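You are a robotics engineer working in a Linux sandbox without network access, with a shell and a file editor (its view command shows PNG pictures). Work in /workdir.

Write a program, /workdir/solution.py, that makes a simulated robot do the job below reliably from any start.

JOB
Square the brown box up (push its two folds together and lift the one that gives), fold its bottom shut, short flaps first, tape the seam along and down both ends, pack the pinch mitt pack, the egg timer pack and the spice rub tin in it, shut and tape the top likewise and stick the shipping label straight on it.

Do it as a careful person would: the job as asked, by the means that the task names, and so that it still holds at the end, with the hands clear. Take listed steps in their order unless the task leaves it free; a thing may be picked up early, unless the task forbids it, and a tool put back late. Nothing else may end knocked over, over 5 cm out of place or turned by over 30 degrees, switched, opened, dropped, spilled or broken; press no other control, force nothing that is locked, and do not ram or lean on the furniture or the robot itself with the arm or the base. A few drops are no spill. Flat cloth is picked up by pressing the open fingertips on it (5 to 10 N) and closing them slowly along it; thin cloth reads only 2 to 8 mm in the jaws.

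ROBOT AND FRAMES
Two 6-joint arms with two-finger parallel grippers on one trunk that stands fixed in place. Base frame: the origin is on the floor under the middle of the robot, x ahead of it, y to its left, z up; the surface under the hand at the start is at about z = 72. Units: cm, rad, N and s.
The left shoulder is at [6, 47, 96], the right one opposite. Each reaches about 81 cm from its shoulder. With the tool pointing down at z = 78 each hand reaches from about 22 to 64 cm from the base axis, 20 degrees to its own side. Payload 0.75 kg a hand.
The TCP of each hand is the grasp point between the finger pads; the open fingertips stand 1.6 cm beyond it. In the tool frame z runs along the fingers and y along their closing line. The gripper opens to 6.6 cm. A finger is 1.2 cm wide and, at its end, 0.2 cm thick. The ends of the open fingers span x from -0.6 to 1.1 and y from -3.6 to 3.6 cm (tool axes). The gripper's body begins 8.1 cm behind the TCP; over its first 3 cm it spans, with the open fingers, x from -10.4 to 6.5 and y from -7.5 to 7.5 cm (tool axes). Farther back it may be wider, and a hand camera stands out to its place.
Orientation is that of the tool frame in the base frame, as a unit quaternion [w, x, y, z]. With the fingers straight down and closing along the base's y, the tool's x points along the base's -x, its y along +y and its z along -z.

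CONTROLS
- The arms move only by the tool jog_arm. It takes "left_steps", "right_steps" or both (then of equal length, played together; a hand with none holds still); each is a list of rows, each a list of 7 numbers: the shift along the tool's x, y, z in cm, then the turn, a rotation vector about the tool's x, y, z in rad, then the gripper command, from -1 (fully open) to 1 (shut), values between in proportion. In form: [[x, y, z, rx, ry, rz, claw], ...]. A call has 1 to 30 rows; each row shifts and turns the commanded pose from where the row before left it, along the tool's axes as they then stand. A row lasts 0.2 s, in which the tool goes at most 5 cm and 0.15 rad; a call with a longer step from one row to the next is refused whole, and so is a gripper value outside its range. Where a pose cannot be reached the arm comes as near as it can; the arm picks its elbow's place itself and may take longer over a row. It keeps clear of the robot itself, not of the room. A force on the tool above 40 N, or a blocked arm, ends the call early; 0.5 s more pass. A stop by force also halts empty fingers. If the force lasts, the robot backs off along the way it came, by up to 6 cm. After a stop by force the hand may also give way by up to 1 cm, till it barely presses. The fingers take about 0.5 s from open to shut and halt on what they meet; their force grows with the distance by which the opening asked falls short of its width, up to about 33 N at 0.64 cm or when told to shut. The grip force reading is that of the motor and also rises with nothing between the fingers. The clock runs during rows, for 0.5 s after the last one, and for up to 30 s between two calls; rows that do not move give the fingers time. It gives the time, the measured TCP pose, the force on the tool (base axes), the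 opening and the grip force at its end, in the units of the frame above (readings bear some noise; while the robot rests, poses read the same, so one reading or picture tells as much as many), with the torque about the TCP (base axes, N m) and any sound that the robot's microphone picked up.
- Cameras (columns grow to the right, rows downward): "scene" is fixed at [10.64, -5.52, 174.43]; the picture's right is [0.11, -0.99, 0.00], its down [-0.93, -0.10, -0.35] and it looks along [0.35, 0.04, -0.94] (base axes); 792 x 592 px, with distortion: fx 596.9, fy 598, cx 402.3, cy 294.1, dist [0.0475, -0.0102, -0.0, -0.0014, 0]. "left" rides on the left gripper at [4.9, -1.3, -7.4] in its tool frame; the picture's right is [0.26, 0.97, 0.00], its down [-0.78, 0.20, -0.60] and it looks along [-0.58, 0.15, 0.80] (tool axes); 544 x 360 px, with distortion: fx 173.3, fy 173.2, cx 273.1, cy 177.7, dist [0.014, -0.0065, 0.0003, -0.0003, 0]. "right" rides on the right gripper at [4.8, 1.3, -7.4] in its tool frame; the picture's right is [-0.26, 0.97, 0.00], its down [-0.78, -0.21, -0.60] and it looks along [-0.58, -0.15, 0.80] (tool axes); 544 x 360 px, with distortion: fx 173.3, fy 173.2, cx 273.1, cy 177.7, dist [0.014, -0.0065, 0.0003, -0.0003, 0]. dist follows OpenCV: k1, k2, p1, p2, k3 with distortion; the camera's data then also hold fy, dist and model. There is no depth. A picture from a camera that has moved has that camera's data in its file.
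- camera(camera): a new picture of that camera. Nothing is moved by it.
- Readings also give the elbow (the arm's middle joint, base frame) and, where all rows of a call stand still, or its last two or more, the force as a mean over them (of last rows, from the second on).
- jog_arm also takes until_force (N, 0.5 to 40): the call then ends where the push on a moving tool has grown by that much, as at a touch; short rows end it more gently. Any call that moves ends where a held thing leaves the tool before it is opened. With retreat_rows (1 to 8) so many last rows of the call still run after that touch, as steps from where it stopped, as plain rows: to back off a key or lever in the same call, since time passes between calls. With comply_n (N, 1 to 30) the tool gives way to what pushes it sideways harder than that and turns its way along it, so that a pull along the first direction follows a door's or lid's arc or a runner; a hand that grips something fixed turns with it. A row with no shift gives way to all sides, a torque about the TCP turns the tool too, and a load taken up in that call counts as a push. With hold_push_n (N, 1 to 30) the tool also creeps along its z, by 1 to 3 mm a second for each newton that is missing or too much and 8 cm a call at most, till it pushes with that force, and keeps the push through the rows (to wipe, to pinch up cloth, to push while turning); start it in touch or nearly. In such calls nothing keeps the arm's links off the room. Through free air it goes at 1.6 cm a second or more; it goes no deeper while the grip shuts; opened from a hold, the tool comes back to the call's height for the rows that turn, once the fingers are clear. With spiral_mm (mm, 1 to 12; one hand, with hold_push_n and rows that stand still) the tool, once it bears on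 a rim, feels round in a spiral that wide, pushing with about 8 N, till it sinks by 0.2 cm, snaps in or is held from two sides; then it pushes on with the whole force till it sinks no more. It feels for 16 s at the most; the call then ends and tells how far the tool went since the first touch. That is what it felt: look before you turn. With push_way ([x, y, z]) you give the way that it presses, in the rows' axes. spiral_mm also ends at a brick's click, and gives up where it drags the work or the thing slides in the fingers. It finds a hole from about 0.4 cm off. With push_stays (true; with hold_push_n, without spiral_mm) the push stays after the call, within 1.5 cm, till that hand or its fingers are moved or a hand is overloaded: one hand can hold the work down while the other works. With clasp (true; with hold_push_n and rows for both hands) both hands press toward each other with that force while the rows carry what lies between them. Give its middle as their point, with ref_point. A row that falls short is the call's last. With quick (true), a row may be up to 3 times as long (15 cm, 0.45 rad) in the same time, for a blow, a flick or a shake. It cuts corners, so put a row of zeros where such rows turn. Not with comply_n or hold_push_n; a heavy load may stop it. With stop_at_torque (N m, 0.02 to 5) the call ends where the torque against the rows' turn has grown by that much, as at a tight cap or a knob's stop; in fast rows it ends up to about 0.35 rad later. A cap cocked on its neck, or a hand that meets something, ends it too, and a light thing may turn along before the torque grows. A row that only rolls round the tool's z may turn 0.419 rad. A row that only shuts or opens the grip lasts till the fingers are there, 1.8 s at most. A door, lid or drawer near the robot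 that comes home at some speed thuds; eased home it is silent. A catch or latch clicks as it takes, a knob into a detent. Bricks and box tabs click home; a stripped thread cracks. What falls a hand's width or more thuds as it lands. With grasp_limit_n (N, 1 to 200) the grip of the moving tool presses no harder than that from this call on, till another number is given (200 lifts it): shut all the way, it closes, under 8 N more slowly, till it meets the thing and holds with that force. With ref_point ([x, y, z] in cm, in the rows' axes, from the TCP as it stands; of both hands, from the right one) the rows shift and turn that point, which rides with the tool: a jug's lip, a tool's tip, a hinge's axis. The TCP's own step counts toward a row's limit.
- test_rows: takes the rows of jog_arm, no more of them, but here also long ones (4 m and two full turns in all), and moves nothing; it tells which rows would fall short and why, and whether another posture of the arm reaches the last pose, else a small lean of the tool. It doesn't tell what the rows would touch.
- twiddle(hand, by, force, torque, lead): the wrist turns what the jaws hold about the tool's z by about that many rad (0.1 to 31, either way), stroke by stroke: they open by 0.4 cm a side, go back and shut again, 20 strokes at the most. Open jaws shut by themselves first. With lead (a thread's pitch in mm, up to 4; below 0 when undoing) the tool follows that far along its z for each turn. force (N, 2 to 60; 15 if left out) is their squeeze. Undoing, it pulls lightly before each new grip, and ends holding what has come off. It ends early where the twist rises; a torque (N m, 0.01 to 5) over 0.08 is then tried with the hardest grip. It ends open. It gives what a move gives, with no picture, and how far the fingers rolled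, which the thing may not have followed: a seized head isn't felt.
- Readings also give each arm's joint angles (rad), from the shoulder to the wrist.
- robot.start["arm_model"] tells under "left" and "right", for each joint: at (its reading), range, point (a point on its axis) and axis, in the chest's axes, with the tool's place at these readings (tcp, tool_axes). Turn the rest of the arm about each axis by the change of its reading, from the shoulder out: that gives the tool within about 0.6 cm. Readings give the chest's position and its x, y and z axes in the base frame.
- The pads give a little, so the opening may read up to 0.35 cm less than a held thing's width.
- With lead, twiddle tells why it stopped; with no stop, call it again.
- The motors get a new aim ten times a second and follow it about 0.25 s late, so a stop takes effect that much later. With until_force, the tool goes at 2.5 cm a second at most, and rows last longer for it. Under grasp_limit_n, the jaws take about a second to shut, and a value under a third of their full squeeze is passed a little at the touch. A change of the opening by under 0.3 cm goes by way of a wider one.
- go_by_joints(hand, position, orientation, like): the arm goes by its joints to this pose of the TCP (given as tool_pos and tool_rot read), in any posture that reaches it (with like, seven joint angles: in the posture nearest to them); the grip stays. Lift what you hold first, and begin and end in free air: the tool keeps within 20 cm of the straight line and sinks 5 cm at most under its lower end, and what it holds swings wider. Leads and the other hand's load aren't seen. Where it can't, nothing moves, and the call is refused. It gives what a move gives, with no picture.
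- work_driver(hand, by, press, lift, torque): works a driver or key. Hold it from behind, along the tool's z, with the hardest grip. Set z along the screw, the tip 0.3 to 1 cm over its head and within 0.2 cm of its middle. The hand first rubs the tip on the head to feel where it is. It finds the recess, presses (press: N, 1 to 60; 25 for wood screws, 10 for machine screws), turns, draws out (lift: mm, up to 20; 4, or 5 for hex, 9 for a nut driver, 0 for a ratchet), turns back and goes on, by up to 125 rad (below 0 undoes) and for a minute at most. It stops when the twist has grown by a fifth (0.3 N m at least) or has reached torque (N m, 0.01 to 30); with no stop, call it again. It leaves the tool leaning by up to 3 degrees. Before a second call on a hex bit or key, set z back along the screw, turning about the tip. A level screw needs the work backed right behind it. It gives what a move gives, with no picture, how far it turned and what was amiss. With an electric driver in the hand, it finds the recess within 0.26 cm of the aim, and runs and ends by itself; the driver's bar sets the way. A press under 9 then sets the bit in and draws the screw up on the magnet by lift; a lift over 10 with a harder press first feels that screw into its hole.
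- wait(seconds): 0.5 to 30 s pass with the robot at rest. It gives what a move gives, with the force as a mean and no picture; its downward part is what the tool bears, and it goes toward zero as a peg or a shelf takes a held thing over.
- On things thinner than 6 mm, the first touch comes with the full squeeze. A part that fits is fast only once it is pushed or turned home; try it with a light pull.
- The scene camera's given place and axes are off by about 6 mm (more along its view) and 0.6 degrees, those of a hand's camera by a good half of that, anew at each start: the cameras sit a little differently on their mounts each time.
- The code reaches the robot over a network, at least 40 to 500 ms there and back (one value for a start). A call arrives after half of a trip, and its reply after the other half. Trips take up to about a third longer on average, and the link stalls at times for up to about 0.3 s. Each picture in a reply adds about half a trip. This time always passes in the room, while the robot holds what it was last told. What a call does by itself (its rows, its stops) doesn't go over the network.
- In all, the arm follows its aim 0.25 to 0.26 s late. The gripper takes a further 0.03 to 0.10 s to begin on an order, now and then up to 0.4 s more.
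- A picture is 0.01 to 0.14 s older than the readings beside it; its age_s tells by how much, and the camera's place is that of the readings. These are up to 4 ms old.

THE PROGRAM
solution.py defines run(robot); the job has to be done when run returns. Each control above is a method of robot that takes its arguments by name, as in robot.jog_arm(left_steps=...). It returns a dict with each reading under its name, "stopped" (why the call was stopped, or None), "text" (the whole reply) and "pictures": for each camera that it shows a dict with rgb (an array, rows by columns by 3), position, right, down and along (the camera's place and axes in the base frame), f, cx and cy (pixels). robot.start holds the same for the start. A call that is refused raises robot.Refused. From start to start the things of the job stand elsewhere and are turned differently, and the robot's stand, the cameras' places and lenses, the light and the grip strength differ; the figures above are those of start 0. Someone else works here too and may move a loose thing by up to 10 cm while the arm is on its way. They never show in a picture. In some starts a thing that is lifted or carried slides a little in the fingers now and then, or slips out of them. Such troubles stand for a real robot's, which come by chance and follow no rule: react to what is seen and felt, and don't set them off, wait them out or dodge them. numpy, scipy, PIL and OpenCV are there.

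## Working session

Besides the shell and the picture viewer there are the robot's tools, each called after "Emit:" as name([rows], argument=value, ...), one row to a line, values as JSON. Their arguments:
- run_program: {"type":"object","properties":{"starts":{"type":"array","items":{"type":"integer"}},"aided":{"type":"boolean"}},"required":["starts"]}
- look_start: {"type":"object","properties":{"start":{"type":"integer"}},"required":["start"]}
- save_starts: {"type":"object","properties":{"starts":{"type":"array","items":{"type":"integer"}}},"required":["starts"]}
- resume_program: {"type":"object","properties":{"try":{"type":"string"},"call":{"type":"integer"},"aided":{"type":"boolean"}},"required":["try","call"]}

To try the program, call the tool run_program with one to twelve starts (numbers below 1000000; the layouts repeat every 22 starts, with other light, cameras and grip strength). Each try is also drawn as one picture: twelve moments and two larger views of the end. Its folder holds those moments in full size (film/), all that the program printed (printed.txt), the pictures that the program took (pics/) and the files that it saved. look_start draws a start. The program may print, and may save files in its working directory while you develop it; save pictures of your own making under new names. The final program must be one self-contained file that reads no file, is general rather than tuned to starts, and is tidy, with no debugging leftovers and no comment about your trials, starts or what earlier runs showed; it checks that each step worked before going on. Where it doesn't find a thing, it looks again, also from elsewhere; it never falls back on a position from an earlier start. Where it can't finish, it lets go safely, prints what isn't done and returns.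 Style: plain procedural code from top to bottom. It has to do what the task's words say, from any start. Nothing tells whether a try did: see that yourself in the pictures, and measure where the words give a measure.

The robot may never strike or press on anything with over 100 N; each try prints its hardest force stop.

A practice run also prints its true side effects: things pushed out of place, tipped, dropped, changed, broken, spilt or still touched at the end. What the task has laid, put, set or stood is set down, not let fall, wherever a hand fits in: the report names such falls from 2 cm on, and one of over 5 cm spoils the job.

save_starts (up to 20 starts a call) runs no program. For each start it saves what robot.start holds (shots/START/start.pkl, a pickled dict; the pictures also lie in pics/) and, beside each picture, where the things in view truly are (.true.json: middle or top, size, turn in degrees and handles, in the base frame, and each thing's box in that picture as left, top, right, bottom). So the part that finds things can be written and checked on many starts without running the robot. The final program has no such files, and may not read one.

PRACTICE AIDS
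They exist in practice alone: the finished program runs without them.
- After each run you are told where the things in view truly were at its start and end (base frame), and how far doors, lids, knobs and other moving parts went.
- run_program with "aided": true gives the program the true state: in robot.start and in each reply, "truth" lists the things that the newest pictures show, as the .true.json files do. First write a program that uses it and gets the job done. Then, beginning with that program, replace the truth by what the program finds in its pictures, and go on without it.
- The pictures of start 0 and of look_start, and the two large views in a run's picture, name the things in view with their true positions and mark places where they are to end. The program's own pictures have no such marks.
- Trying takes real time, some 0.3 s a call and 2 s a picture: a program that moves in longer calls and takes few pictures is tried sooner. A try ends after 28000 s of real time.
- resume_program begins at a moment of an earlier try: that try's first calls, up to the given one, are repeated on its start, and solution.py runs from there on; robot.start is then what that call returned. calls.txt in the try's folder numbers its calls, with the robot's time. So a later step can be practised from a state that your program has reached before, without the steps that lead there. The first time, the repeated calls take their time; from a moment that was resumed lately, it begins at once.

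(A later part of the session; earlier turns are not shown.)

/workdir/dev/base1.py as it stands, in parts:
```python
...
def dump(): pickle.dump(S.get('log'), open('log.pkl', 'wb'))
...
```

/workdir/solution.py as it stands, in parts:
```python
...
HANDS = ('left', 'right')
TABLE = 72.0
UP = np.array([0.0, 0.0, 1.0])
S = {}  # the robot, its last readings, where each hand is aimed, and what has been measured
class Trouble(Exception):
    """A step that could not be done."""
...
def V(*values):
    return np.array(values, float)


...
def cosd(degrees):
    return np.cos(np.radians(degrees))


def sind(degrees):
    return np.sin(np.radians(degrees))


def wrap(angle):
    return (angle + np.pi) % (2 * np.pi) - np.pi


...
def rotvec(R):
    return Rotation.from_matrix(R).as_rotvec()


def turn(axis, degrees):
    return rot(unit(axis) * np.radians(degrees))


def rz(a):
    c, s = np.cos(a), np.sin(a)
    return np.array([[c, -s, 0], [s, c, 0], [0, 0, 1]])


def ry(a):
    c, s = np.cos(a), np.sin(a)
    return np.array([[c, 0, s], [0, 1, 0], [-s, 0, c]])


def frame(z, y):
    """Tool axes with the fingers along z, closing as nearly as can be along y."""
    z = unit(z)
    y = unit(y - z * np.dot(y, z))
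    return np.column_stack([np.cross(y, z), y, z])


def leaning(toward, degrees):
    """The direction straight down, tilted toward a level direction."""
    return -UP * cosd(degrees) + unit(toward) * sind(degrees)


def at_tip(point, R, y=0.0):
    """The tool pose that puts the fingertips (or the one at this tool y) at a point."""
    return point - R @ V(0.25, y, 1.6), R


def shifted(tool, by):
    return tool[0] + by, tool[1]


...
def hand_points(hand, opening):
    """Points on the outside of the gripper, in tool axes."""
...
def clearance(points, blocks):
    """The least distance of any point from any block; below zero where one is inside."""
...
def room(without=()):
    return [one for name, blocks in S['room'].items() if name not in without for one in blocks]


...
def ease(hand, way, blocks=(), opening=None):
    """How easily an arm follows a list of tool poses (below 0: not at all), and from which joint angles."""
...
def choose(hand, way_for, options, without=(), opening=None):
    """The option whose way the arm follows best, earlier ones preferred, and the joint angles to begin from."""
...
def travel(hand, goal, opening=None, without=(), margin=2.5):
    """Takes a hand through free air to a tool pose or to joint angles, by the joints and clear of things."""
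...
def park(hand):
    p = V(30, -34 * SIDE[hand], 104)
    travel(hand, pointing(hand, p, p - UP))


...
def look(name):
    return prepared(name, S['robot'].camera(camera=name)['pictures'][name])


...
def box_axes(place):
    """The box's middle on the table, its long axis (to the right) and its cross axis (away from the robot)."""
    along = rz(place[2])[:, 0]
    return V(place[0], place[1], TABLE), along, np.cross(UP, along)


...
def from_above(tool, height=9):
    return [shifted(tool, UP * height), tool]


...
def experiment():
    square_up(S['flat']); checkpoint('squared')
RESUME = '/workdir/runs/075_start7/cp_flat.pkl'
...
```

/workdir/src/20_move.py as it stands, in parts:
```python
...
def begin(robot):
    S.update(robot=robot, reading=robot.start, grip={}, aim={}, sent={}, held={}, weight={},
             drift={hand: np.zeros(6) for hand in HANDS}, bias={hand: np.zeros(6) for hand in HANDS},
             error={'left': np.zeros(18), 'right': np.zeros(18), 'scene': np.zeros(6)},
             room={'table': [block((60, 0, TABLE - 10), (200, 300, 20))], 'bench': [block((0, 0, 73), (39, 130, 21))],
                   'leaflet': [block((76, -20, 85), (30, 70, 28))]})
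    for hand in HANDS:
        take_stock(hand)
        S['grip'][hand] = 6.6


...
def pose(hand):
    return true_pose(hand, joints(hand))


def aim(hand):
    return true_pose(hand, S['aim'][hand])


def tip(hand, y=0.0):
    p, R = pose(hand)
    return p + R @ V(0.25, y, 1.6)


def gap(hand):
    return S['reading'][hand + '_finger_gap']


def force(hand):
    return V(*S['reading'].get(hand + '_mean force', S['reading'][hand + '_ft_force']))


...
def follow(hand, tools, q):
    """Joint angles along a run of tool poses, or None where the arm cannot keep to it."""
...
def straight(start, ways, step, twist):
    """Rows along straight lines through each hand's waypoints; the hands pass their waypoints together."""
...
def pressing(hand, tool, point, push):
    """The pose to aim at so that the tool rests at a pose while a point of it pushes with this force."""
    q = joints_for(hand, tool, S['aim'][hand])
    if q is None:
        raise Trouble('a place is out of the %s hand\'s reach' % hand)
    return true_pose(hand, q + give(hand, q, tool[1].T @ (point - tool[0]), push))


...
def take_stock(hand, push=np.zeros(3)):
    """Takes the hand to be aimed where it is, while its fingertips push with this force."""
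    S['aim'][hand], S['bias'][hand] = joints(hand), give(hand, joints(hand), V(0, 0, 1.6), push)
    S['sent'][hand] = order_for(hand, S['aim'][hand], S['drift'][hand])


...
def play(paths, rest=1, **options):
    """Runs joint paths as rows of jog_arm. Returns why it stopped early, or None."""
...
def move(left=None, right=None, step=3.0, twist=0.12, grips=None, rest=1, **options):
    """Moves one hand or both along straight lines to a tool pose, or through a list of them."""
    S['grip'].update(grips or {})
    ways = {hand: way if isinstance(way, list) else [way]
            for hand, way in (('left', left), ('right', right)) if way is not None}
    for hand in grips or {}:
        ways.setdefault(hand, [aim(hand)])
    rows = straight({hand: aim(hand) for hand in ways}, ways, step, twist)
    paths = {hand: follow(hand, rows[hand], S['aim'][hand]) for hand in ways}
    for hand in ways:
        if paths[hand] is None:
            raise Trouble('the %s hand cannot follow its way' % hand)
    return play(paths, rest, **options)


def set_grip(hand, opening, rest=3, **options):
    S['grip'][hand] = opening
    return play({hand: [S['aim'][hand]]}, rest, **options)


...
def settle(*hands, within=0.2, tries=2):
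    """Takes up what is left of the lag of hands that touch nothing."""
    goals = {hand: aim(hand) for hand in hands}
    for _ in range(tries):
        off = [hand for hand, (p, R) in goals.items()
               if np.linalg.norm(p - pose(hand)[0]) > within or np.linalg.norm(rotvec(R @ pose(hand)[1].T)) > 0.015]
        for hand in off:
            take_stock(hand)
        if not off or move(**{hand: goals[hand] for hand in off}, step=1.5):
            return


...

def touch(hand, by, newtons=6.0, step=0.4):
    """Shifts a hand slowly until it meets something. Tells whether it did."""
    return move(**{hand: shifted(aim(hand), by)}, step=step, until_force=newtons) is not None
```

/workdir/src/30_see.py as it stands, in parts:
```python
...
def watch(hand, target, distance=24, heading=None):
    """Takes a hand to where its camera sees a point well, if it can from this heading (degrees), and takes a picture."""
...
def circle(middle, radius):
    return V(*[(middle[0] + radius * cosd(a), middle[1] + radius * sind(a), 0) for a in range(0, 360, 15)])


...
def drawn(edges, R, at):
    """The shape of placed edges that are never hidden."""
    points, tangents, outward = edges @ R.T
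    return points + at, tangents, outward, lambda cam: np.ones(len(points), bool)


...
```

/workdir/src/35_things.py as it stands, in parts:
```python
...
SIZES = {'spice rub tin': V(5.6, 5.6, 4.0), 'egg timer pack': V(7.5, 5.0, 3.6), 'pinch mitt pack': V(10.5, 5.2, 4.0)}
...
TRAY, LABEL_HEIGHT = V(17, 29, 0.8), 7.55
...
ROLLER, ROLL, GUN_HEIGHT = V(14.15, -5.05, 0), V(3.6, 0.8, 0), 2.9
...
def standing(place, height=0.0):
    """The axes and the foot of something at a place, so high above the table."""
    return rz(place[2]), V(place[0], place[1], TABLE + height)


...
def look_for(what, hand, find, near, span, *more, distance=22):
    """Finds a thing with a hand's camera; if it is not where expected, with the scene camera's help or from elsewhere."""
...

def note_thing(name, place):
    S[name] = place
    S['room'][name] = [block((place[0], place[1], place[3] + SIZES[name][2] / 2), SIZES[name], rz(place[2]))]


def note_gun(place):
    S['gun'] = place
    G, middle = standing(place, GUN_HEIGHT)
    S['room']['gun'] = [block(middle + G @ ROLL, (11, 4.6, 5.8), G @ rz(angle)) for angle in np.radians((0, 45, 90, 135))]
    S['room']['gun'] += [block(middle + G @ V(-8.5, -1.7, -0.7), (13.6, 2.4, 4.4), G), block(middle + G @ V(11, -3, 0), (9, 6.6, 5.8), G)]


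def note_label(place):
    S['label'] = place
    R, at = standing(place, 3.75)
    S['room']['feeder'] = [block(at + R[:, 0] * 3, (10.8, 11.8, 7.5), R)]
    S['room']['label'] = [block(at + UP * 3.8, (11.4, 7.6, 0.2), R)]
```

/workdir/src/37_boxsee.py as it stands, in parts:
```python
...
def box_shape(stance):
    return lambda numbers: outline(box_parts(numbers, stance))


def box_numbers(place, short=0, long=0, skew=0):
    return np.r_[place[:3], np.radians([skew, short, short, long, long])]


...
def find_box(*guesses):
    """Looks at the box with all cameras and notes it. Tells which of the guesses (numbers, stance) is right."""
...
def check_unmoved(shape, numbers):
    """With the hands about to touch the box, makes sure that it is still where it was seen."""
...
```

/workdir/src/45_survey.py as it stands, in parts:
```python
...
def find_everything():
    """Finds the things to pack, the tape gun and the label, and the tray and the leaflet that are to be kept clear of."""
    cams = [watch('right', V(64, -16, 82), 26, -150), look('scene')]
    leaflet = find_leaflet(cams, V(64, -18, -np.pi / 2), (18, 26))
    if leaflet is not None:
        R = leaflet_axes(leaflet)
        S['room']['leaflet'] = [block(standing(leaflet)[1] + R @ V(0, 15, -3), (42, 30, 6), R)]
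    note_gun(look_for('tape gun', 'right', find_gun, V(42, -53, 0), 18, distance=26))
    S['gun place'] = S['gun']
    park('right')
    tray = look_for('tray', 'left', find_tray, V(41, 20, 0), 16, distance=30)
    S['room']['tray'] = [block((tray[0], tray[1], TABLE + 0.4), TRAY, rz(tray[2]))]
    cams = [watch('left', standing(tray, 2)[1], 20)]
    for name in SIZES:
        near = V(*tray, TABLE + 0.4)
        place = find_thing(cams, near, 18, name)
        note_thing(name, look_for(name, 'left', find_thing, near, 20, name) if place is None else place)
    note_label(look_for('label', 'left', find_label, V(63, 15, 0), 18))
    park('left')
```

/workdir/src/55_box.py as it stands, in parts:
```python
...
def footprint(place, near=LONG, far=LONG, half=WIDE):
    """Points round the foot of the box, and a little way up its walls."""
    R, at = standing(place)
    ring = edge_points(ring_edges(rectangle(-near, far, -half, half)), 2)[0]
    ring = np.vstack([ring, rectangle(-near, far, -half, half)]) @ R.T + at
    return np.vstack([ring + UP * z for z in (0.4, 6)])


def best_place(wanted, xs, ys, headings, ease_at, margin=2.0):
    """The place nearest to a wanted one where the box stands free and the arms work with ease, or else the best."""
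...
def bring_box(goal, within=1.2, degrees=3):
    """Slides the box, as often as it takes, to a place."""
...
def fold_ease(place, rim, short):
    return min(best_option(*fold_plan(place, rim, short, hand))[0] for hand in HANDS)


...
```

```bash
cd /workdir && cat dev/load.py dev/dry.py dev/t39.py dev/mont.py; python3 - <<'E'
import pickle
L=pickle.load(open('dev/layouts.pkl','rb'))
import numpy as np
np.set_printoptions(precision=1,suppress=True,linewidth=200)
for k in sorted(L):
    print(k, {a:(np.round(b,2).tolist() if not isinstance(b,dict) else '..') for a,b in L[k].items()})
    if k>1: break
E
```

```text
import glob,pickle,json,sys,time
for f in sorted(glob.glob('/workdir/src/*.py')): exec(compile(open(f).read(),f,'exec'))
np.set_printoptions(precision=2, suppress=True, linewidth=170)
def TT(st):
    T={}
    for s in (st,(st+22)%44):
        if s>39: continue
        for c in ('left','right','scene'):
            for t in json.load(open(f'/workdir/shots/{s}/pics/000_{c}.true.json'))['things']: T.setdefault(t['name'],t)
    return T
class FakeRobot: pass
def fake(st):
    r=FakeRobot(); r.start=pickle.load(open(f'/workdir/shots/{st}/start.pkl','rb')); S.clear(); begin(r); return r
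def shot(path):
    pic,T,rd,err,se=pickle.load(open(path,'rb')); S.update(reading=rd,error=err)
    S['error'].setdefault('scene',se if se is not None else np.zeros(6))
    return prepared(path.split('_')[-1][:-4],pic),T
def rectify(cam,origin,a,b,ar,br,k=30):
    u,v=np.meshgrid(np.arange(ar[0],ar[1],1/k),np.arange(br[1],br[0],-1/k))
    im=cv2.remap(cam['rgb'],*[np.ascontiguousarray(x) for x in np.moveaxis(project(cam,origin+u[...,None]*a+v[...,None]*b).astype(np.float32),-1,0)],cv2.INTER_CUBIC)[:,:,::-1].copy()
    for x in range(int(np.ceil(ar[0])),int(ar[1])+1):
        for y in range(int(np.ceil(br[0])),int(br[1])+1):
            cv2.circle(im,(int((x-ar[0])*k),int((br[1]-y)*k)),2 if x%5==0 and y%5==0 else 1,(255,255,0) if x%5==0 or y%5==0 else (0,200,0),-1)
        if x%5==0: cv2.putText(im,str(x),(int((x-ar[0])*k),12),0,0.45,(255,0,0))
    for y in range(int(np.ceil(br[0])),int(br[1])+1):
        if y%5==0: cv2.putText(im,str(y),(0,int((br[1]-y)*k)),0,0.45,(255,0,0))
    return im
def note(*a): pass
def true_flat(T):
    if 'brown box' in T: b=T['brown box']; return V(*b['centre'][:2],np.radians(b['yaw']))
    scene=prepared('scene',S['robot'].start['pictures']['scene'])
    return fit_edges([scene], flat_shape, search_flat(scene), (3, 3, 0.1), card_mask, (12, 8, 5, 3, 2))[0]
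def true_room(T):
    for n in SIZES:
        t=T[n]; note_thing(n,V(*t['centre'][:2],np.radians(t['yaw']),72.4))
    if 'prize tray' in T:
        t=T['prize tray']; S['room']['tray']=[block(t['centre'],t['size'],rz(np.radians(t['yaw'])))]
    t=T['shipping label']; h=np.radians(t['yaw']+90); S['room']['feeder']=[block(V(*t['centre'])+rz(h)[:,0]*2.6-UP*3.8,(11.8,12,7.5),rz(h))]
    if 'red tape gun' in T: t = T['red tape gun']; note_gun(V(*t['centre'][:2], np.radians(t['yaw'])))
    t=T.get('box leaflet')
    if t: S['room']['leaflet']=[block(t['centre'],t['size'],rz(np.radians(t['yaw'])))]
    else: del S['room']['leaflet']
def RUN(st): return sorted(glob.glob(f'/workdir/runs/*_start{st}/truth.pk'))[-1][:-9]
def TR(st): return pickle.load(open(RUN(st)+'/truth.pk','rb'))
HAVE=sorted({int(f.split('start')[1].split('/')[0]) for f in glob.glob('/workdir/runs/*/truth.pk')})
def overlay(cam,shape,tone,size=260,pad=1.25):
    P,Tg,O,seen=shape; use=seen(cam)&((P-cam['position'])@cam['along']>2); px=project(cam,P)
    tgt,nrm,good,free=find_edges(cam,P,Tg,O,2,tone(cam).astype(np.float32),cam['free'])
    hit=good&(np.abs(((px-tgt)*nrm).sum(1))<1)
    q=np.clip(px[use],0,cam['rgb'].shape[1::-1]) if use.any() else V((0,0),(100,100)); c=(q.max(0)+q.min(0))/2; k=size/max((q.max(0)-q.min(0)).max()*pad,30)
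    im=cam['rgb'][:,:,::-1].copy(); im[cam['free']<0.5]//=2
    im=cv2.warpAffine(im,V((k,0,size/2-k*c[0]),(0,k,size/2-k*c[1])),(size,size),flags=cv2.INTER_CUBIC)
    for p,h,f in zip(px[use],hit[use],free[use]): cv2.circle(im,((p-c)*k+size/2).astype(int).tolist(),1,(0,255,0) if h else (255,0,255) if f else (255,128,0),-1)
    return im
def sheet(ims,cols):
    ims=ims+[0*ims[0]]*(-len(ims)%cols)
    cv2.imwrite('/workdir/view/v.png',np.vstack([np.hstack(ims[i:i+cols]) for i in range(0,len(ims),cols)]))
exec(open('/workdir/dev/load.py').read())
LAY=pickle.load(open('/workdir/dev/layouts.pkl','rb')); SC=[]; H={'n':0}
def show(*a,**k): pass
state=th=checkpoint=show
def note(*a,**k):
    if a and a[0]=='   choose': SC.append((a[1][0],round(float(a[2][0]),2),a[2][1]))
def play(paths,rest=1,**o):
    for h,p in paths.items(): S['aim'][h]=nearest_posture(h,*forward(h,p[-1]),p[-1])
def run_joints(h,path): S['aim'][h]=path[-1]
def joints(h): return S['aim'][h] if h in S['aim'] else np.delete(S['reading'][h+'_joint angles'],2)
def dry(st=0):
    r=fake(st); r.wait=lambda **k: None; S['room'].pop('leaflet'); del SC[:]
exec(open('/workdir/dev/dry.py').read())
def travel(hand,goal,opening=None,**k):
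    S['aim'][hand]=joints_for(hand,goal)[0] if isinstance(goal,tuple) else goal
q=V(0,0,-np.pi/2); r=np.radians
def gunready(): carry_gun(DEEP)
def tp(p,top):
    carry_gun(DEEP); m,al,ac=box_axes(p); pinning_ways(p,top)
    w=[gun_tool(m-al*n+UP*(top+h),upright(p[2]+np.pi,l)) for n,h,l in ((-18,9,5),(-16,-4.5,5),(-13.6,-4.5,5),(-12.3,1.6,12),(-2,1.2,15),(11.5,1.2,30),(13.6,-.5,50),(13.6,-5.5,50),(13.6,-5.5,34),(17,-5,30),(18,5,20))]
    e,q0=ease('right',w); SC.append(('g',round(e,2),0))
    path=follow('right',straight({'right':w[0]},{'right':w},3,.12)['right'],q0); SC.append(('b',path_clearance('right',path,S['room']['bench']),0))
    lf=[block(V(60,-15,72)+leaflet_axes(V(0,0,-np.pi/2))@V(0,15,-5),(90,30,10),leaflet_axes(V(0,0,-np.pi/2)))]; SC.append(('L',path_clearance('right',path,lf),0))
steps={'flip1':lambda x,y:quarter_turn(V(x,y+2,r(-88)),V(x,y,r(-88)),LONG,WIDE,HIGH+FLAP,3.3),
 'sh90':lambda x,y:fold(V(x,y,r(-90)),18.3,True),'sh60':lambda x,y:fold(V(x,y,r(-60)),18.3,True),
 'long':lambda x,y:fold(V(x,y,0),18.3,False),'tape':lambda x,y:tp(V(x,y,0),18.5),
 'flip2':lambda x,y:quarter_turn(V(x,y,0)+q,V(x+2,y,0)+q,WIDE,HIGH+FLAP+.1,LONG,8,1.35),
 'flip3':lambda x,y:quarter_turn(V(x+2,y,0)+q,V(x,y,0)+q,WIDE,LONG,HIGH+.4,3.5),
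 'tsh90':lambda x,y:fold(V(x,y,r(-90)),10.5,True),'tsh60':lambda x,y:fold(V(x,y,r(-60)),10.5,True),
 'tlong':lambda x,y:fold(V(x,y,0),10.5,False),'ttape':lambda x,y:tp(V(x,y,0),10.55)}
for h in (-15,10): steps['tape%d'%h]=lambda x,y,h=h:tp(V(x,y,r(h)),18.5); steps['tt%d'%h]=lambda x,y,h=h:tp(V(x,y,r(h)),10.55)
for n,f in list(steps.items())[4:]:
    for x in (36,39):
        o=[]
        for y in (-6,-10,-14,-17,-20,-23):
            dry()
            try: f(x,y)
            except Exception as e: SC.append(('!',0,0))
            o.append(' '.join('%s%.1f'%(a,b) for a,b,c in SC).ljust(21))
        print(n.ljust(6),x,'|'.join(o))
import cv2,sys,numpy as np
# usage: mont.py cols scale files...
cols=int(sys.argv[1]); sc=float(sys.argv[2])
import glob,os
if os.path.exists('/workdir/view/v.png'): os.remove('/workdir/view/v.png')
fs=[g+('@'+a.split('@')[1] if '@' in a else '') for a in sys.argv[3:] for g in sorted(glob.glob(a.split('@')[0]))]
ims=[]
for f in fs:
    crop=None
    if '@' in f: f,c=f.split('@'); crop=list(map(int,c.split(',')))
    im=cv2.imread(f)
    if crop: im=im[crop[1]:crop[3],crop[0]:crop[2]]
    im=cv2.resize(im,None,fx=sc,fy=sc,interpolation=cv2.INTER_CUBIC if sc>1 else cv2.INTER_AREA)
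    cv2.putText(im,f.split('/')[-1][:-4],(3,12),0,0.45,(0,255,255),1); ims.append(im)
H=max(i.shape[0] for i in ims);W=max(i.shape[1] for i in ims)
rows=(len(ims)+cols-1)//cols
o=np.zeros((rows*H,cols*W,3),np.uint8)
for k,i in enumerate(ims): o[k//cols*H:k//cols*H+i.shape[0],k%cols*W:k%cols*W+i.shape[1]]=i
cv2.imwrite('/workdir/view/v.png',o)
0 {'spice rub tin': [33.5, 12.4, 2.58, 72.4], 'egg timer pack': [38.3, 20.2, 2.58, 72.4], 'pinch mitt pack': [43.0, 27.9, 2.53, 72.4], 'flat': [42.2, -10.5, -1.82], 'tray': [38.3, 20.2, 2.58], 'gun': [41.9, -45.5, -0.3], 'label': [68.7, 14.7, 0.07], 'leaflet': [69.2, -21.0, -1.4]}
1 {'spice rub tin': [44.9, 34.0, -0.63, 72.4], 'egg timer pack': [39.4, 26.6, -0.63, 72.4], 'pinch mitt pack': [34.1, 19.3, -0.7, 72.4], 'flat': [39.4, -10.2, -1.33], 'tray': [39.4, 26.6, -0.63], 'gun': [44.9, -51.6, 0.33], 'label': [63.0, 20.2, 0.38], 'leaflet': [67.8, -13.5, -1.43]}
2 {'spice rub tin': [42.5, 35.0, -0.38, 72.4], 'egg timer pack': [39.0, 26.5, -0.38, 72.4], 'pinch mitt pack': [35.6, 18.2, -0.45, 72.4], 'flat': [42.2, -13.0, -1.64], 'tray': [39.0, 26.5, -0.38], 'gun': [40.0, -53.9, 0.4], 'label': [63.4, 14.7, 0.54], 'leaflet': [63.05, -18.47, -1.55]}
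```

View /workdir/start0/pics/000_scene.png

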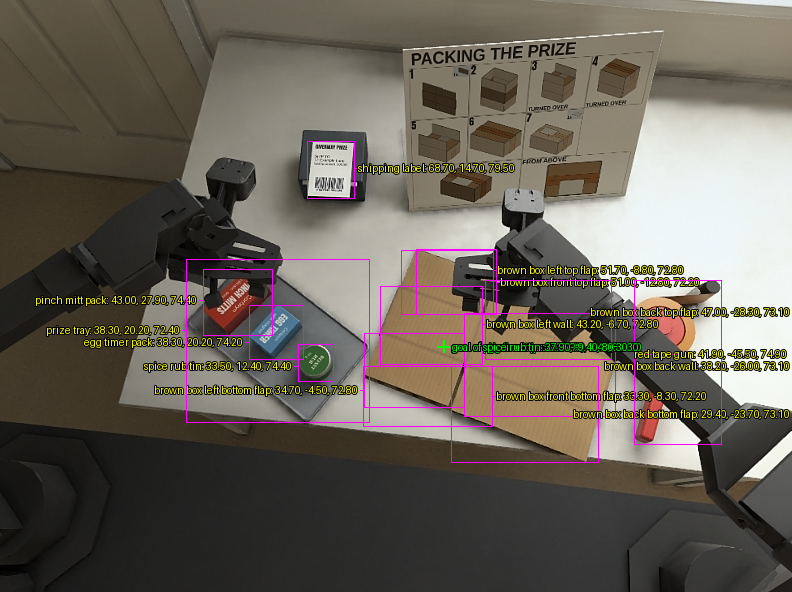

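```bash
cd /workdir && cp -r src /tmp/src_old && cat > src/60_gun.py <<'E'


# ---------------------------------------------------------------- the tape gun
# A grip is the tool's pose in the gun's axes.

GUN_TO_TOOL = frame(-UP, V(0, 1, 0))
SHALLOW, DEEP = at_tip(V(-4.5, -1.7, -2.45), GUN_TO_TOOL), (V(-5.2, -1.7, -3.9), GUN_TO_TOOL)
GUN = np.vstack([circle(ROLLER, 1.2)[::2] + UP * w for w in (-2.9, 2.6)] + [circle(ROLL, 5.5) + UP * w for w in (-2.5, 2.5)]
                + [[(u, v, w) for v in (-2.8, -0.6) for u, w in ((-3.5, -2.9), (-15.3, -1.5), (-15.3, 1.5))]])


def gun_tool(roller, G, grip):
    """The tool pose that puts the held gun's roller at a point, with the gun's axes G."""
    return roller + G @ (grip[0] - ROLLER), G @ grip[1]


def carry_gun(grip):
    S['gun grip'] = grip
    S['held']['right'] = (GUN - grip[0]) @ grip[1]
    S['weight']['right'] = (V(3, -0.5, 0) - grip[0]) @ grip[1], UP * 4.0


def upright(heading, lean):
    """The gun's axes when it stands on its roller and leans toward a level heading (rad), the way it is drawn."""
    way = rz(heading)[:, 0]
    u, w = -UP * cosd(lean) - way * sind(lean), np.cross(UP, way)
    return np.column_stack([u, np.cross(w, u), w])


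def roll_over(place, grip):
    """Tool poses that roll the gun up from its side, its head resting on the table, and then lift it upright."""
    G0, foot = standing(place)
    p, way = foot + G0 @ ((grip[0] + V(0, 0.2, 0)) * V(1, 1, 0)), []
    solid = np.vstack([GUN - grip[0], (hand_points('right', 1.5) + V(0, 0, 0.45)) @ grip[1].T])
    for angle in range(0, 91, 10):
        G = G0 @ turn((1, 0, 0), angle) @ turn((0, 0, 1), -np.interp(angle, (45, 90), (0, 20)))
        way.append((p - UP * (solid @ G.T)[:, 2].min() - G0[:, 1] * 3 * angle / 90, G @ grip[1]))
    lifted = way[-1][0] + UP * 17 + G0[:, 0] * 6, upright(place[2] + np.pi, 20) @ grip[1]
    return way + [lifted, shifted(lifted, V(-2, 8, 8))]


def take_gun():
    """Grips the gun's handle where it lies and rolls it upright."""
    def above(place):
        note_gun(place)
        way = roll_over(place, SHALLOW)
        return ease('right', [shifted(way[0], UP * 7)] + way)[1], 5.0

    seen = look_for('tape gun', 'right', find_gun, S['gun'], 12, distance=24)
    place = hover_over('tape gun', 'right', above, find_gun, seen)
    if not S['goes'] and np.hypot(*(place - S['gun place'])[:2]) > 4:
        S['gun place'] = place
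    way = roll_over(place, SHALLOW)
    move(right=shifted(way[0], UP * 3), step=1.5)
    settle('right')
    move(right=way[0], step=1)
    settle('right')
    set_grip('right', 0)
    show('gun', ['right'])
    check_grip('right', 'tape gun', 1.2, 2.8)
    del S['room']['gun']
    move(right=way[1:-2], step=1, twist=0.08)
    carry_gun(SHALLOW)
    S['put back']['right'] = lay_gun
    move(right=way[-2:], step=1.5, twist=0.1)
    check_grip('right', 'tape gun', 1.2, 2.8)


def deepen_grip():
    """The left hand holds the gun while the right takes it deeper in its fingers, where it cannot twist."""
    G, roller = upright(np.pi, 10), V(36, -10, 99)
    travel('right', gun_tool(roller, G, S['gun grip']))
    settle('right')
    grasp = roller + G @ (V(-11.8, -1.7, 0) - ROLLER), frame(G[:, 2], -G[:, 1])
    travel('left', shifted(grasp, -G[:, 2] * 8), 5.0)
    state('before handover', 'left', 'scene')
    move(left=grasp, step=1.5)
    settle('left')
    set_grip('left', 0)
    show('both')
    check_grip('left', 'tape gun', 1.2, 2.8)
    del S['weight']['right']
    set_grip('right', 3.6)
    move(right=gun_tool(roller, G, DEEP), step=1)
    settle('right')
    set_grip('right', 0)
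    carry_gun(DEEP)
    set_grip('left', 5)
    move(left=shifted(grasp, -G[:, 2] * 12), step=2)
    show('deep')
    check_grip('right', 'tape gun', 0.7, 2.4)


def lay_gun():
    """Lays the gun down on its side where it belongs."""
    way = roll_over(S['gun place'], S['gun grip'])[::-1]
    travel('right', ease('right', way)[1])
    move(right=[way[1], shifted(way[2], UP * 0.5)], step=1.5, twist=0.1)
    move(right=[shifted(tool, UP * 0.3) for tool in way[3:-1]] + way[-1:], step=1, twist=0.08)
    show('laid', ['right'])
    forget_load('right')
    set_grip('right', 2.6)
    set_grip('right', 5)
    move(right=shifted(way[-1], UP * 9), step=1.5)
    note_gun(S['gun place'])
    note_gun(look_for('tape gun', 'right', find_gun, S['gun'], 12, distance=24))


# ---------------------------------------------------------------- taping
# A stop of the roller is how much nearer than the box's middle it is, how far above the top, and the gun's lean.

def roller_pose(place, top, near, height, lean):
    middle, along, _ = box_axes(place)
    return middle - along * near + UP * (top + height), upright(place[2] + np.pi, lean)


def taping_ease(place, top):
    """How easily the right arm draws the gun over a box at this place, and from which joint angles."""
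    stops = ((-4, 9, 15), (-15.5, 4, 5), (-16, -4.5, 5), (-12.3, 1.6, 12), (11.5, 1.2, 30), (13.6, -5.5, 50), (17, -5, 30), (18, 5, 20))
    poses, blocks = [roller_pose(place, top, *stop) for stop in stops], room(['box', 'gun', 'table'])
    score, q = ease('right', [gun_tool(*one, DEEP) for one in poses], blocks, 1.5)
    return min(score, 0.4 + clearance(np.vstack([roller + (GUN - ROLLER) @ G.T for roller, G in poses]), blocks) / 3), q


def taping_place(rim):
    def ease_at(place):
        return min(fold_ease(place, rim, False), taping_ease(place, rim)[0] + 0.3)

    return best_place(V(39.5, -14, np.radians(3)), (38.5, 39.5, 40.5), np.arange(-20, -10, 1.5), (0, 3, 6), ease_at)


def pinning_ways(place, top):
    """Two ways for the open left hand: down astride the near part of the seam, and from there over to the left flap."""
    middle, along, across = box_axes(place)

    def ways(style):
        first, second, dip = style

        def tool(near, left, height, angle, lean=50):
            back = -along * cosd(angle) + across * sind(angle)
            return at_tip(middle - along * near + across * left + UP * (top + height), frame(leaning(-back, lean), np.cross(back, UP)))

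        return ([tool(6, 0, height, first) for height in (8, 2.5, 0)],
                [tool(6, 0, 4, first), tool(6, 9, 4, first, dip), tool(3, 11, 4, 60, dip), tool(0, 5.8, 3, second), tool(0, 5.8, 0, second)])

    styles = [(first, second, dip) for dip in (30, 50) for second in (90, 100, 80) for first in (25, 18, 33)]
    style, q = choose('left', lambda style: sum(ways(style), []), styles, ['box'], 6.6)
    return (q, *ways(style))


def press_down(hand, tool, newtons):
    move(**{hand: pressing(hand, tool, tool[0] + tool[1][:, 2] * 1.6, -UP * newtons)}, step=0.5)


def line_gun_up(top):
    """Holds the gun over the seam, and measures with the left camera how it sits in the hand."""
    travel('right', taping_ease(S['box'], top)[1])
    settle('right')
    checkpoint('lined%d' % top)
    middle = standing(S['box'], top + 10)[1]
    cams = [watch('left', middle, 24, np.degrees(S['box'][2]) + heading) for heading in (160, 100)] + [look('scene')]


def draw_tape(place, top):
    """Draws the tape up the far end, along the seam and down the near end, and cuts it there."""
    middle, along, across = box_axes(place)

    def roller_at(near, height, lean, toward=0.0, upward=0.0):
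        point, G = roller_pose(place, top, near, height, lean)
        return pressing('right', gun_tool(point, G, S['gun grip']), point, -along * toward + UP * upward)

    def draw(*stops, step=0.5, rest=1):
        """Returns how far above the top the roller has got."""
        move(right=[roller_at(*stop) for stop in stops], step=step, twist=0.06, rest=rest)
        p, R = pose('right')
        roller = p + R @ S['gun grip'][1].T @ (ROLLER - S['gun grip'][0]) - middle
        note(str(stops[-1]), '[%d] roller a %.2f z %.2f y %.2f' % (H['n'], -roller @ along, roller[2] - top, roller @ across), 'F', force('right').round(), gap('right'))
        return roller[2] - top

    draw((-13, 8, 8), (-15.5, 4, 5), (-16, 0, 5), step=2)
    q, astride, aside = pinning_ways(place, top)
    travel('left', q, 6.6)
    check_unmoved(box_shape(S['stance']), S['box'])
    settle('left')
    move(left=astride[1], step=0.7)
    press_down('left', astride[2], 14)
    draw((-16, -4.5, 5), step=1)
    settle('right')
    draw((-13.6, -4.5, 5), (-13.6, -4.5, 5, 6), rest=2)
    lag = -0.8 - draw((-13.6, -0.8, 5, 6, 2))
    draw((-13.4, 0.2 + lag, 5, 5, 2), (-12.9, 1.0 + lag, 8, 4, 2), (-12.3, 1.6 + lag, 12, 1.5, 2), (-11.5, 1.6 + lag, 15, 0.5))
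    draw((-11.5, 1.2, 15, 0.5, -11), (-2, 1.2, 15, 0.5, -11))
    move(left=aside[:-1], grips={'left': 3.0}, step=2)
    settle('left')
    press_down('left', aside[-1], 15)
    draw((10.5, 1.2, 25, 0.5, -11), (11.5, 1.2, 30, 0.5, -7))
    draw((12.8, 0.7, 40, 0, -3), (13.6, -0.5, 50))
    draw((13.6, -1, 50, -6), (13.6, -5.5, 50, -6, -1))
    draw((13.6, -5.5, 34, -3))
    draw((17, -5, 30), (18, 5, 20), step=1)
    move(left=shifted(aim('left'), across * 8 + UP * 10), step=2)


def tape_seam():
    top = RIMS[S['stance']] + 0.12
    take_gun()
    deepen_grip()
    line_gun_up(top)
    draw_tape(S['box'][:3], top)
    th('taped')
    lay_gun()
    find_box((box_numbers(S['box'], 90, 90), S['stance']), (S['box'], S['stance']))
E
cat > src/65_pack.py <<'E'


# ---------------------------------------------------------------- packing

# Where each thing goes: how far across the box, how high, and the hand's lean. They stay clear of the short flaps' swing.
BERTHS = {'spice rub tin': (-3.8, 0.6, 29), 'egg timer pack': (3.8, 0.6, 28), 'pinch mitt pack': (-0.3, 4.5, 8)}


def thing_points(name, place):
    grid = V(*[(x, y, z) for x in (-0.5, 0, 0.5) for y in (-0.5, 0, 0.5) for z in (0, 1)])
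    return grid * SIZES[name] @ rz(place[2]).T + place[[0, 1, 3]]


def thing_grasp(name, place, lean):
    """The tool pose that holds a thing by its long sides, the hand leaning toward the thing's heading."""
    toward = rz(place[2])[:, 0]
    return at_tip(V(place[0], place[1], place[3] + SIZES[name][2] - 2.1), frame(leaning(-toward, lean), np.cross(toward, UP)))


def best_grasp(hand, name, place, leans):
    """The ease of the best way for a hand to take a thing, the turn of the thing's heading for it, and the hand's lean."""
    blocks = room([name])
    return max((ease(hand, from_above(thing_grasp(name, place + V(0, 0, by, 0), lean)), blocks, 6.6)[0] - 0.002 * abs(lean), by, lean)
               for by in np.radians(range(0, 360, 30 if 'tin' in name else 180)) for lean in leans)


def take_thing(hand, name, lean):
    """Picks a thing up, with this lean of the hand."""
    def grasp(place):
        score, by, _ = best_grasp(hand, name, place, [lean])
        if score <= 0:
            raise Trouble('the %s hand cannot get at the %s' % (hand, name))
        return thing_grasp(name, place + V(0, 0, by, 0), lean), place + V(0, 0, by, 0)

    def above(place):
        note_thing(name, place)
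        return ease(hand, from_above(grasp(place)[0]), room([name]), 6.6)[1], 6.6

    tool, place = grasp(hover_over(name, hand, above, find_thing, S[name], name))
    move(**{hand: shifted(tool, UP * 3.5)}, step=1.5)
    settle(hand, within=0.12)
    move(**{hand: tool}, step=1)
    set_grip(hand, 0)
    show('at thing', [hand])
    check_grip(hand, name, SIZES[name][1] - 0.7, SIZES[name][1] + 0.3)
    del S['room'][name]
    S['held'][hand] = (thing_points(name, place) - tool[0]) @ tool[1]
    S['put back'][hand] = lambda: set_thing(hand, name, place, lean)
    move(**{hand: shifted(tool, UP * 8)}, step=1.5)
    check_grip(hand, name, SIZES[name][1] - 0.7, SIZES[name][1] + 0.3)


def set_thing(hand, name, place, lean, height=9):
    """Sets the held thing down, coming from a height."""
    way = from_above(thing_grasp(name, place + V(0, 0, 0, 0.15), lean), height)
    travel(hand, ease(hand, way)[1])
    settle(hand)
    check_grip(hand, name, SIZES[name][1] - 0.7, SIZES[name][1] + 0.3)
    move(**{hand: shifted(way[1], UP * 1.5)}, step=1.5)
    move(**{hand: way[1]}, step=0.5)
    show('set', [hand])
    forget_load(hand)
    set_grip(hand, 6.6)
    note_thing(name, place)
    move(**{hand: way[0]}, step=1.5)


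def relay_place(name):
    """A free place where the left hand can set a thing down and the right can take it, and the left hand's lean."""
    blocks, best = room([name]), (0, None, None)
    leans = {lean: best_grasp('left', name, S[name], [lean])[0] for lean in (0, 15, 30, 42, -15)}
    for x, y in sorted(itertools.product(range(30, 52, 3), range(-15, 13, 3)), key=lambda p: np.hypot(p[0] - 36, p[1] + 2)):
        for heading in np.radians(range(0, 360, 30)):
            spot = V(x, y, heading, TABLE)
            if clearance(thing_points(name, spot), room([name, 'table'])) < 1.5:
                continue
            takes = best_grasp('right', name, spot, [BERTHS[name][2]])[0]
            for lean, picks in leans.items():
                if min(takes, picks) > best[0] + 0.03:
                    sets = ease('left', from_above(thing_grasp(name, spot, lean)), blocks, 6.6)[0]
                    best = max(best, (min(takes, picks, sets), spot, lean), key=lambda entry: entry[0])
        if best[0] > 0.48:
            break
    note('   relay', name, best)
    if best[1] is None:
        raise Trouble('there is no place to pass the %s on' % name)
    return best[1:]


def berth(name, box):
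    """A thing's place in the box. The hand leans toward the box's middle."""
    middle, _, across = box_axes(box)
    side, height, _ = BERTHS[name]
    return V(*(middle + across * side)[:2], box[2] - np.sign(side) * np.pi / 2, TABLE + height)


def make_room_to_pack():
    """Slides the open box to the right, so that things can be passed from hand to hand on the table beside it."""
    def ease_at(place):
        ways = [from_above(thing_grasp(name, berth(name, place), BERTHS[name][2]), 21 - BERTHS[name][1]) for name in BERTHS]
        return min(ease('right', way, room(['box']), 6.6)[0] + 0.3 for way in ways)

    if S['goes']:
        find_box((S['box'], S['stance']))
    tray = footprint(S['tray'], TRAY[0] / 2, TRAY[0] / 2, TRAY[1] / 2)[:, 1].min()
    bring_box(best_place(V(38, min(tray - 27, -17), 0), (36, 38), range(-32, -14), (0,), ease_at, 3.5), 2, 6)


def pack(name):
    """Puts a thing in the box; the left hand passes it on if the right cannot reach it."""
    lean = BERTHS[name][2]
    if S['goes']:
        find_box((S['box'], S['stance']))
        note_thing(name, look_for(name, HANDS[S[name][1] < 0], find_thing, S[name], 14, name))
    if best_grasp('right', name, S[name], [lean])[0] < 0.45:
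        park('right')
        spot, left_lean = relay_place(name)
        take_thing('left', name, left_lean)
        set_thing('left', name, spot, left_lean)
    park('left')
    take_thing('right', name, lean)
    set_thing('right', name, berth(name, S['box']), lean, 21 - BERTHS[name][1])
    del S['room'][name]
    state('packed', 'right', 'scene')
    told(name, S[name])
E
cat > src/70_label.py <<'E'


# ---------------------------------------------------------------- the label

def label_grasp(point, heading, style):
    """The tool pose that pinches the near end of a label at a point, one finger above it and one below."""
    swing, side = style
    return at_tip(point, rz(heading) @ ry(np.radians(22)) @ frame(rz(np.radians(swing))[:, 0], UP * side))


def peeling_way(place, style):
    R, middle = standing(place, LABEL_HEIGHT)
    pinch = label_grasp(middle - R[:, 0] * 4.3, place[2], style)
    return [shifted(pinch, -pinch[1][:, 2] * 5)] + [shifted(pinch, UP * up - R[:, 0] * back) for back, up in ((0, 0), (3, 1), (7, 3), (14, 8))]


def label_spot(side):
    """The middle of the label on the right (-1) or the left (1) flap."""
    middle, _, across = box_axes(S['box'])
    return middle + across * side * 3.9 + UP * (RIMS['upright'] + 0.1)


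def laying_way(spot, heading, style):
    """Tool poses that lower the label's held end while its far end rests on the box."""
    along = rz(heading)[:, 0]
    return [label_grasp(spot + along * (5.7 - np.sqrt(10.2 ** 2 - h * h)) + UP * h, heading, style) for h in (7, 6, 5, 4, 3, 2, 1, 0.6)]


def take_label():
    """Pinches the label's free end with the left hand and peels it off the feeder."""
    def before(place):
        note_label(place)
        styles = [(swing, side) for swing in (-30, -38, -45, -20, -53) for side in (1, -1)]

        def way(style):
            return peeling_way(place, style) + laying_way(label_spot(0), S['box'][2], style)

        S['label style'], q = choose('left', way, styles, ['label', 'box'], 2.6)
        return q, 2.6

    park('right')
    seen = look_for('label', 'left', find_label, S['label'], 12)
    way = peeling_way(hover_over('label', 'left', before, find_label, seen), S['label style'])
    move(left=way[1], step=0.8)
    settle('left')
    set_grip('left', 0)
    move(left=way[2:4], step=0.5)
    move(left=way[4], step=1)
    del S['room']['label']
    state('peeled', 'left', 'scene')


def stick_label():
    """Lays the label along the box and presses it on with the right hand."""
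    _, along, across = box_axes(S['box'])
    side = -1 if ease('left', laying_way(label_spot(-1), S['box'][2], S['label style']))[0] > 0.3 else 1
    spot = label_spot(side)
    way = laying_way(spot, S['box'][2] + np.radians(2), S['label style'])
    move(left=way[0], step=2)
    settle('left')
    checkpoint('labelover')
    watch('right', spot + UP * 3, 20, -90)
    state('over', 'left', 'scene')

    def dab(ahead, height):
        return at_tip(spot + along * ahead + UP * height, frame(leaning(across, 25), along))

    move(left=way[1:], step=0.4)
    travel('right', dab(2.5, 5), 2.4)
    settle('right')
    press_down('right', dab(2.5, 0), 7)
    set_grip('left', 1.0)
    move(left=shifted(aim('left'), -along * 4 + UP * 0.8), step=0.3)
    move(left=shifted(aim('left'), -along * 2 + across * 8 + UP * 6), step=1)
    park('left')
    for last, ahead in ((2.5, 0), (0, -3.4), (-3.4, 3.4)):
        move(right=[dab(last, 2), dab(ahead, 2)], step=1)
        press_down('right', dab(ahead, 0), 7)
    move(right=dab(3.4, 8), step=1)
    watch('right', spot, 18, -90)
    state('stuck', 'scene')
    told('label', V(*spot[:2], S['box'][2]))
E
cat > src/90_run.py <<'E'


# ---------------------------------------------------------------- the job

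STEPS = (('find the flat box', measure_arms),
         ('find the other things', find_everything),
         ('square the box up', open_box),
         ('stand the box upside down', stand_upside_down),
         ('fold the short bottom flaps', fold_short_flaps),
         ('fold the long bottom flaps', fold_long_flaps),
         ('tape the bottom', tape_seam),
         ('turn the box on its end', stand_on_end),
         ('stand the box upright', stand_upright),
         ('make room for packing', make_room_to_pack),
         ('pack the spice rub tin', lambda: pack('spice rub tin')),
         ('pack the egg timer pack', lambda: pack('egg timer pack')),
         ('pack the pinch mitt pack', lambda: pack('pinch mitt pack')),
         ('fold the short top flaps', fold_short_flaps),
         ('fold the long top flaps', fold_long_flaps),
         ('tape the top', tape_seam),
         ('peel the label off', take_label),
         ('stick the label on', stick_label))


def succeeds(action):
    """Runs an action and tells whether it went through; prints what was amiss."""
    try:
        action()
    except (Trouble, S['robot'].Refused) as trouble:
        print('Trouble:', trouble)
        note('TROUBLE', H['n'], trouble, traceback.format_exc().split('\n')[-8:-3:2])
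        return False
    return True


def draw_back(hand):
    """Opens a hand that carries nothing, and takes it back and up from what it touches."""
    take_stock(hand)
    if hand in S['put back'] and gap(hand) < 0.5:
        forget_load(hand)
    if hand not in S['held']:
        set_grip(hand, min(6.6, gap(hand) + 1.5))
    p, R = aim(hand)
    back = p - R[:, 2] * 3 * (hand not in S['held']) + UP * 2
    for goal in (back + UP * 10, back + UP * 5, back):
        if follow(hand, straight({hand: (p, R)}, {hand: [(goal, R)]}, 1.5, 0.1)[hand], S['aim'][hand]):
            return move(**{hand: [(back, R), (goal, R)]}, step=1.5)


def back_off():
    """Gets both hands clear and puts back what they hold."""
    for hand in HANDS:
        succeeds(lambda: draw_back(hand))
    for hand in sorted(HANDS, key=lambda hand: hand in S['put back']):
        succeeds(S['put back'].get(hand, lambda: None))
        succeeds(lambda: park(hand))


def let_go(hand):
    """Lowers what a hand still holds until it rests on something, and lets go of it."""
    touch(hand, UP * (TABLE + 1 - tip(hand)[2]), 5)
    forget_load(hand)
    set_grip(hand, 6.6)
    draw_back(hand)
    park(hand)


def run(robot):
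    begin(robot)
    for number, (what, step) in enumerate(STEPS):
        for S['goes'] in range(3):
            if succeeds(step):
                break
            back_off()
        else:
            for hand in list(S['held']):
                succeeds(lambda: let_go(hand))
            print('Not done:', '; '.join(what for what, _ in STEPS[number:]))
            return
    for hand in HANDS:
        succeeds(lambda: park(hand))
    print('The box is packed, taped and labelled.')
E
python3 - <<'E'
import re
p='/workdir/src/20_move.py'; s=open(p).read()
s=s.replace("""    S.update(robot=robot, reading=robot.start, grip={}, aim={}, sent={}, held={}, weight={},
""","""    S.update({'put back': {}}, robot=robot, reading=robot.start, grip={}, aim={}, sent={}, held={}, weight={},
""")
s=s.replace("""            raise Trouble('the %s hand cannot follow its way' % hand)
    return play(paths, rest, **options)
""","""            raise Trouble('the %s hand cannot follow its way' % hand)
    stopped = play(paths, rest, **options)
    if stopped and not options:
        raise Trouble('a move was stopped: %s' % stopped)
    return stopped
""")
s=s.replace("""        if not off or move(**{hand: goals[hand] for hand in off}, step=1.5):
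            return
""","""        if not off:
            return
        move(**{hand: goals[hand] for hand in off}, step=1.5)
""")
s=s.replace("""def touch(hand, by, newtons=6.0""","""def forget_load(hand):
    for record in ('held', 'weight', 'put back'):
        S[record].pop(hand, None)


def check_grip(hand, what, least, most):
    if not least < gap(hand) < most:
        raise Trouble('the %s is not properly in the %s hand' % (what, hand))


def touch(hand, by, newtons=6.0""")
open(p,'w').write(s)
p='/workdir/src/35_things.py'; s=open(p).read()
s=s.replace("""def note_thing(name, place):""","""def hover_over(what, hand, approach, find, place, *more):
    \"\"\"Brings a hand close to a thing, and follows the thing if its camera then shows it elsewhere. Returns its place.

    approach(place) gives the joint angles and the opening to go to.
    \"\"\"
    for _ in range(4):
        travel(hand, *approach(place))
        settle(hand)
        seen = find([look(hand)], place, 12, *more)
        if seen is not None and np.hypot(*(seen - place)[:2]) < 1.5 and abs(seen[2] - place[2]) < 0.15:
            return seen
        place = look_for(what, hand, find, place if seen is None else seen, 12, *more)
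    raise Trouble('the %s is not where the hand expects it' % what)


def note_thing(name, place):""")
open(p,'w').write(s)
p='/workdir/src/45_survey.py'; s=open(p).read()
s=s.replace("""    tray = look_for('tray',""","""    tray = S['tray'] = look_for('tray',""")
open(p,'w').write(s)
E
cat > dev/harness.py <<'E'


# ======== development harness ========
import pickle, sys, traceback, time
np.set_printoptions(precision=2, suppress=True, linewidth=170)
LOG = open('log.txt', 'w'); H = dict(n=0, pic=0, truth={}, all={}, t0=time.process_time())
def note(*a, **k): print(*a, file=LOG, **k); LOG.flush()
def bare(): return {k: v for k, v in S.items() if k not in ('robot', 'reading', 'pictures', 'put back')}
class Proxy:
    def __init__(s, r): s.r = r; s.start = r.start; s.Refused = r.Refused
    def __getattr__(s, k):
        def f(**a):
            r = getattr(s.r, k)(**a); H['n'] += 1
            if r.get('truth'): H['truth'] = {t['name']: t for t in r['truth']}
            if k == 'camera':
                H['pic'] = H['n']; H['last'] = r['pictures'][a['camera']]; H['all'].update({n: dict(t, call=H['n']) for n, t in H['truth'].items()})
                pic = dict(H['last'], rgb=cv2.imencode('.png', H['last']['rgb'])[1]) if 0 else {x: y for x, y in H['last'].items() if x != 'rgb'}
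                pickle.dump((pic, H['truth'], {x: y for x, y in S['reading'].items() if x not in ('pictures', 'text', 'truth')}, S['error'], bare()), open('%04d_%s.pkl' % (H['n'], a['camera']), 'wb'))
                cv2.imwrite('%04d_%s.png' % (H['n'], a['camera']), H['last']['rgb'][:, :, ::-1])
            else:
                x = [l for l in r['text'].split('\n') if not l.startswith(('clock', 'left_', 'right_', 'chest', 'left joints', 'right joints', 'truth', 'stops so'))]
                if x: note('   call', H['n'], [l[:200] for l in x])
            return r
        return f
def show(tag='', hands=HANDS):
    for h in hands:
        p, R = pose(h); a = aim(h)
        note('%s [%d] %s tip' % (tag, H['n'], h[0]), tip(h), 'lag', p - a[0], np.round(np.degrees(rotvec(R @ a[1].T))), 'F', np.round(force(h)), 'gap', gap(h))
def hinges(T): return ' '.join('%s:%.0f' % (''.join(w[0] for w in n.split()[2:]), t['now']) for n, t in sorted(T.items()) if 'now' in t)
def state(tag, *cams):
    T = {}
    for c in cams or ('scene',):
        S['robot'].camera(camera=c); T.update(H['truth'])
    b = T.get('brown box'); note('# %s [%d] t%.0f' % (tag, H['n'], S['reading']['clock']), hinges(T), '|', b and (b['centre'], b['yaw'], b['tilt']))
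    H['T'] = T
    return T
def th(tag): state(tag); show(tag)
TRUE_NAMES = {'tray': 'prize tray', 'gun': 'red tape gun', 'label': 'shipping label', 'leaflet': 'box leaflet', 'flat': 'brown box'}
def true_place(name, T, place):
    if name == 'box':
        g = lambda n: V(*T['brown box' + n]['centre']) if 'brown box' + n in T else None
        l, r, b, f = g(' left wall'), g(' right wall'), g(' back wall'), g('')
        ends, sides = l is not None and r is not None, b is not None and f is not None
        if ends and abs(l[2] - r[2]) < 9: c, d = (l + r) / 2, r - l; a = np.arctan2(d[1], d[0])
        elif sides: c, d = (b + f) / 2, b - f; a = np.arctan2(d[1], d[0]) + np.pi / 2
        else: return None
        return V(c[0], c[1], place[2] + wrap(2 * (a - place[2])) / 2)
    t = T.get(TRUE_NAMES.get(name, name))
    if t: return V(*t['centre'][:2], place[2] + wrap(4 * (np.radians(t['yaw']) - place[2])) / 4)
def told(name, place, *scores):
    T = {n: t for n, t in H['all'].items() if t['call'] > H['n'] - 7}; true = true_place(name, T, place)
    deg = lambda p: np.r_[p[:2], np.degrees(p[2])]
    note('   saw [%d]' % H['n'], name, deg(place), np.degrees(place[3:]).round() if name == 'box' else '', 'ERR', true is not None and deg(place[:3] - true), V(*scores), hinges(T) if name == 'box' else '')
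def checkpoint(name):
    pickle.dump((H['n'], bare(), sorted(S['put back'])), open('cp_%s.pkl' % name, 'wb')); note('CHECKPOINT', name, H['n'])
def logged(number, what, step):
    def f():
        if not S['goes']: checkpoint(str(number))
        note('=== %d %s go %d call %d t%.0f cpu %.0f' % (number, what, S['goes'], H['n'], S['reading']['clock'], time.process_time() - H['t0']))
        if H.get('troubles', 0) + S['goes'] > PATIENCE: raise SystemError('out of patience')
        H['troubles'] = H.get('troubles', 0) + (S['goes'] > 0)
        step()
    return f
_run, _begin = run, begin
def run(robot):
    global STEPS, begin
    _begin(Proxy(robot)); begin = lambda robot: None
    STEPS = [(what, logged(i, what, step)) for i, (what, step) in enumerate(STEPS)][FIRST:LAST + 1]
    if RESUME:
        H['n'], d, back = pickle.load(open(RESUME, 'rb')); S.update(d)
        if 'right' in back: S['put back']['right'] = lay_gun
    try:
        if 'experiment' in globals(): experiment()
        _run(robot); checkpoint(str(LAST + 1))
    except Exception:
        note(traceback.format_exc()); print(traceback.format_exc()[-300:])
    note('END call %d t%.0f cpu %.0f' % (H['n'], S['reading']['clock'], time.process_time() - H['t0']))
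E
cat > dev/mk.sh <<'E'
#!/bin/bash
# mk.sh first last patience [checkpoint.pkl] [experiment.py]
cd /workdir; cat src/*.py dev/harness.py $5 > solution.py
echo "FIRST, LAST, PATIENCE = $1, $2, $3" >> solution.py
if [ -n "$4" ]; then echo "RESUME = '/workdir/$4'" >> solution.py; python3 -c "import pickle; print('call', pickle.load(open('$4','rb'))[0])"; else echo "RESUME = None" >> solution.py; fi
python3 -m py_compile solution.py
E
python3 - <<'E'
p='/workdir/dev/load.py'; s=open(p).read()
s=s.replace("""    pic,T,rd,err,se=pickle.load(open(path,'rb')); S.update(reading=rd,error=err)
    S['error'].setdefault('scene',se if se is not None else np.zeros(6))
""","""    pic,T,rd,err,se=pickle.load(open(path,'rb'))
    if isinstance(se,dict): S.update(se); pic['rgb']=cv2.imread(path[:-3]+'png')[:,:,::-1].copy()
    S.update(reading=rd,error=err)
    if 'scene' not in err: err['scene']=se if se is not None else np.zeros(6)
""")
s=s.replace("def note(*a): pass","def note(*a): pass\ndef told(*a): pass")
open(p,'w').write(s)
E
dev/mk.sh 0 17 0 && python3 -m pyflakes solution.py 2>/dev/null | head; df -h /workdir | tail -1; du -sh runs
```

```text
/dev/vda        252G  3.7G   78G   5% /
2.1G	runs
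```

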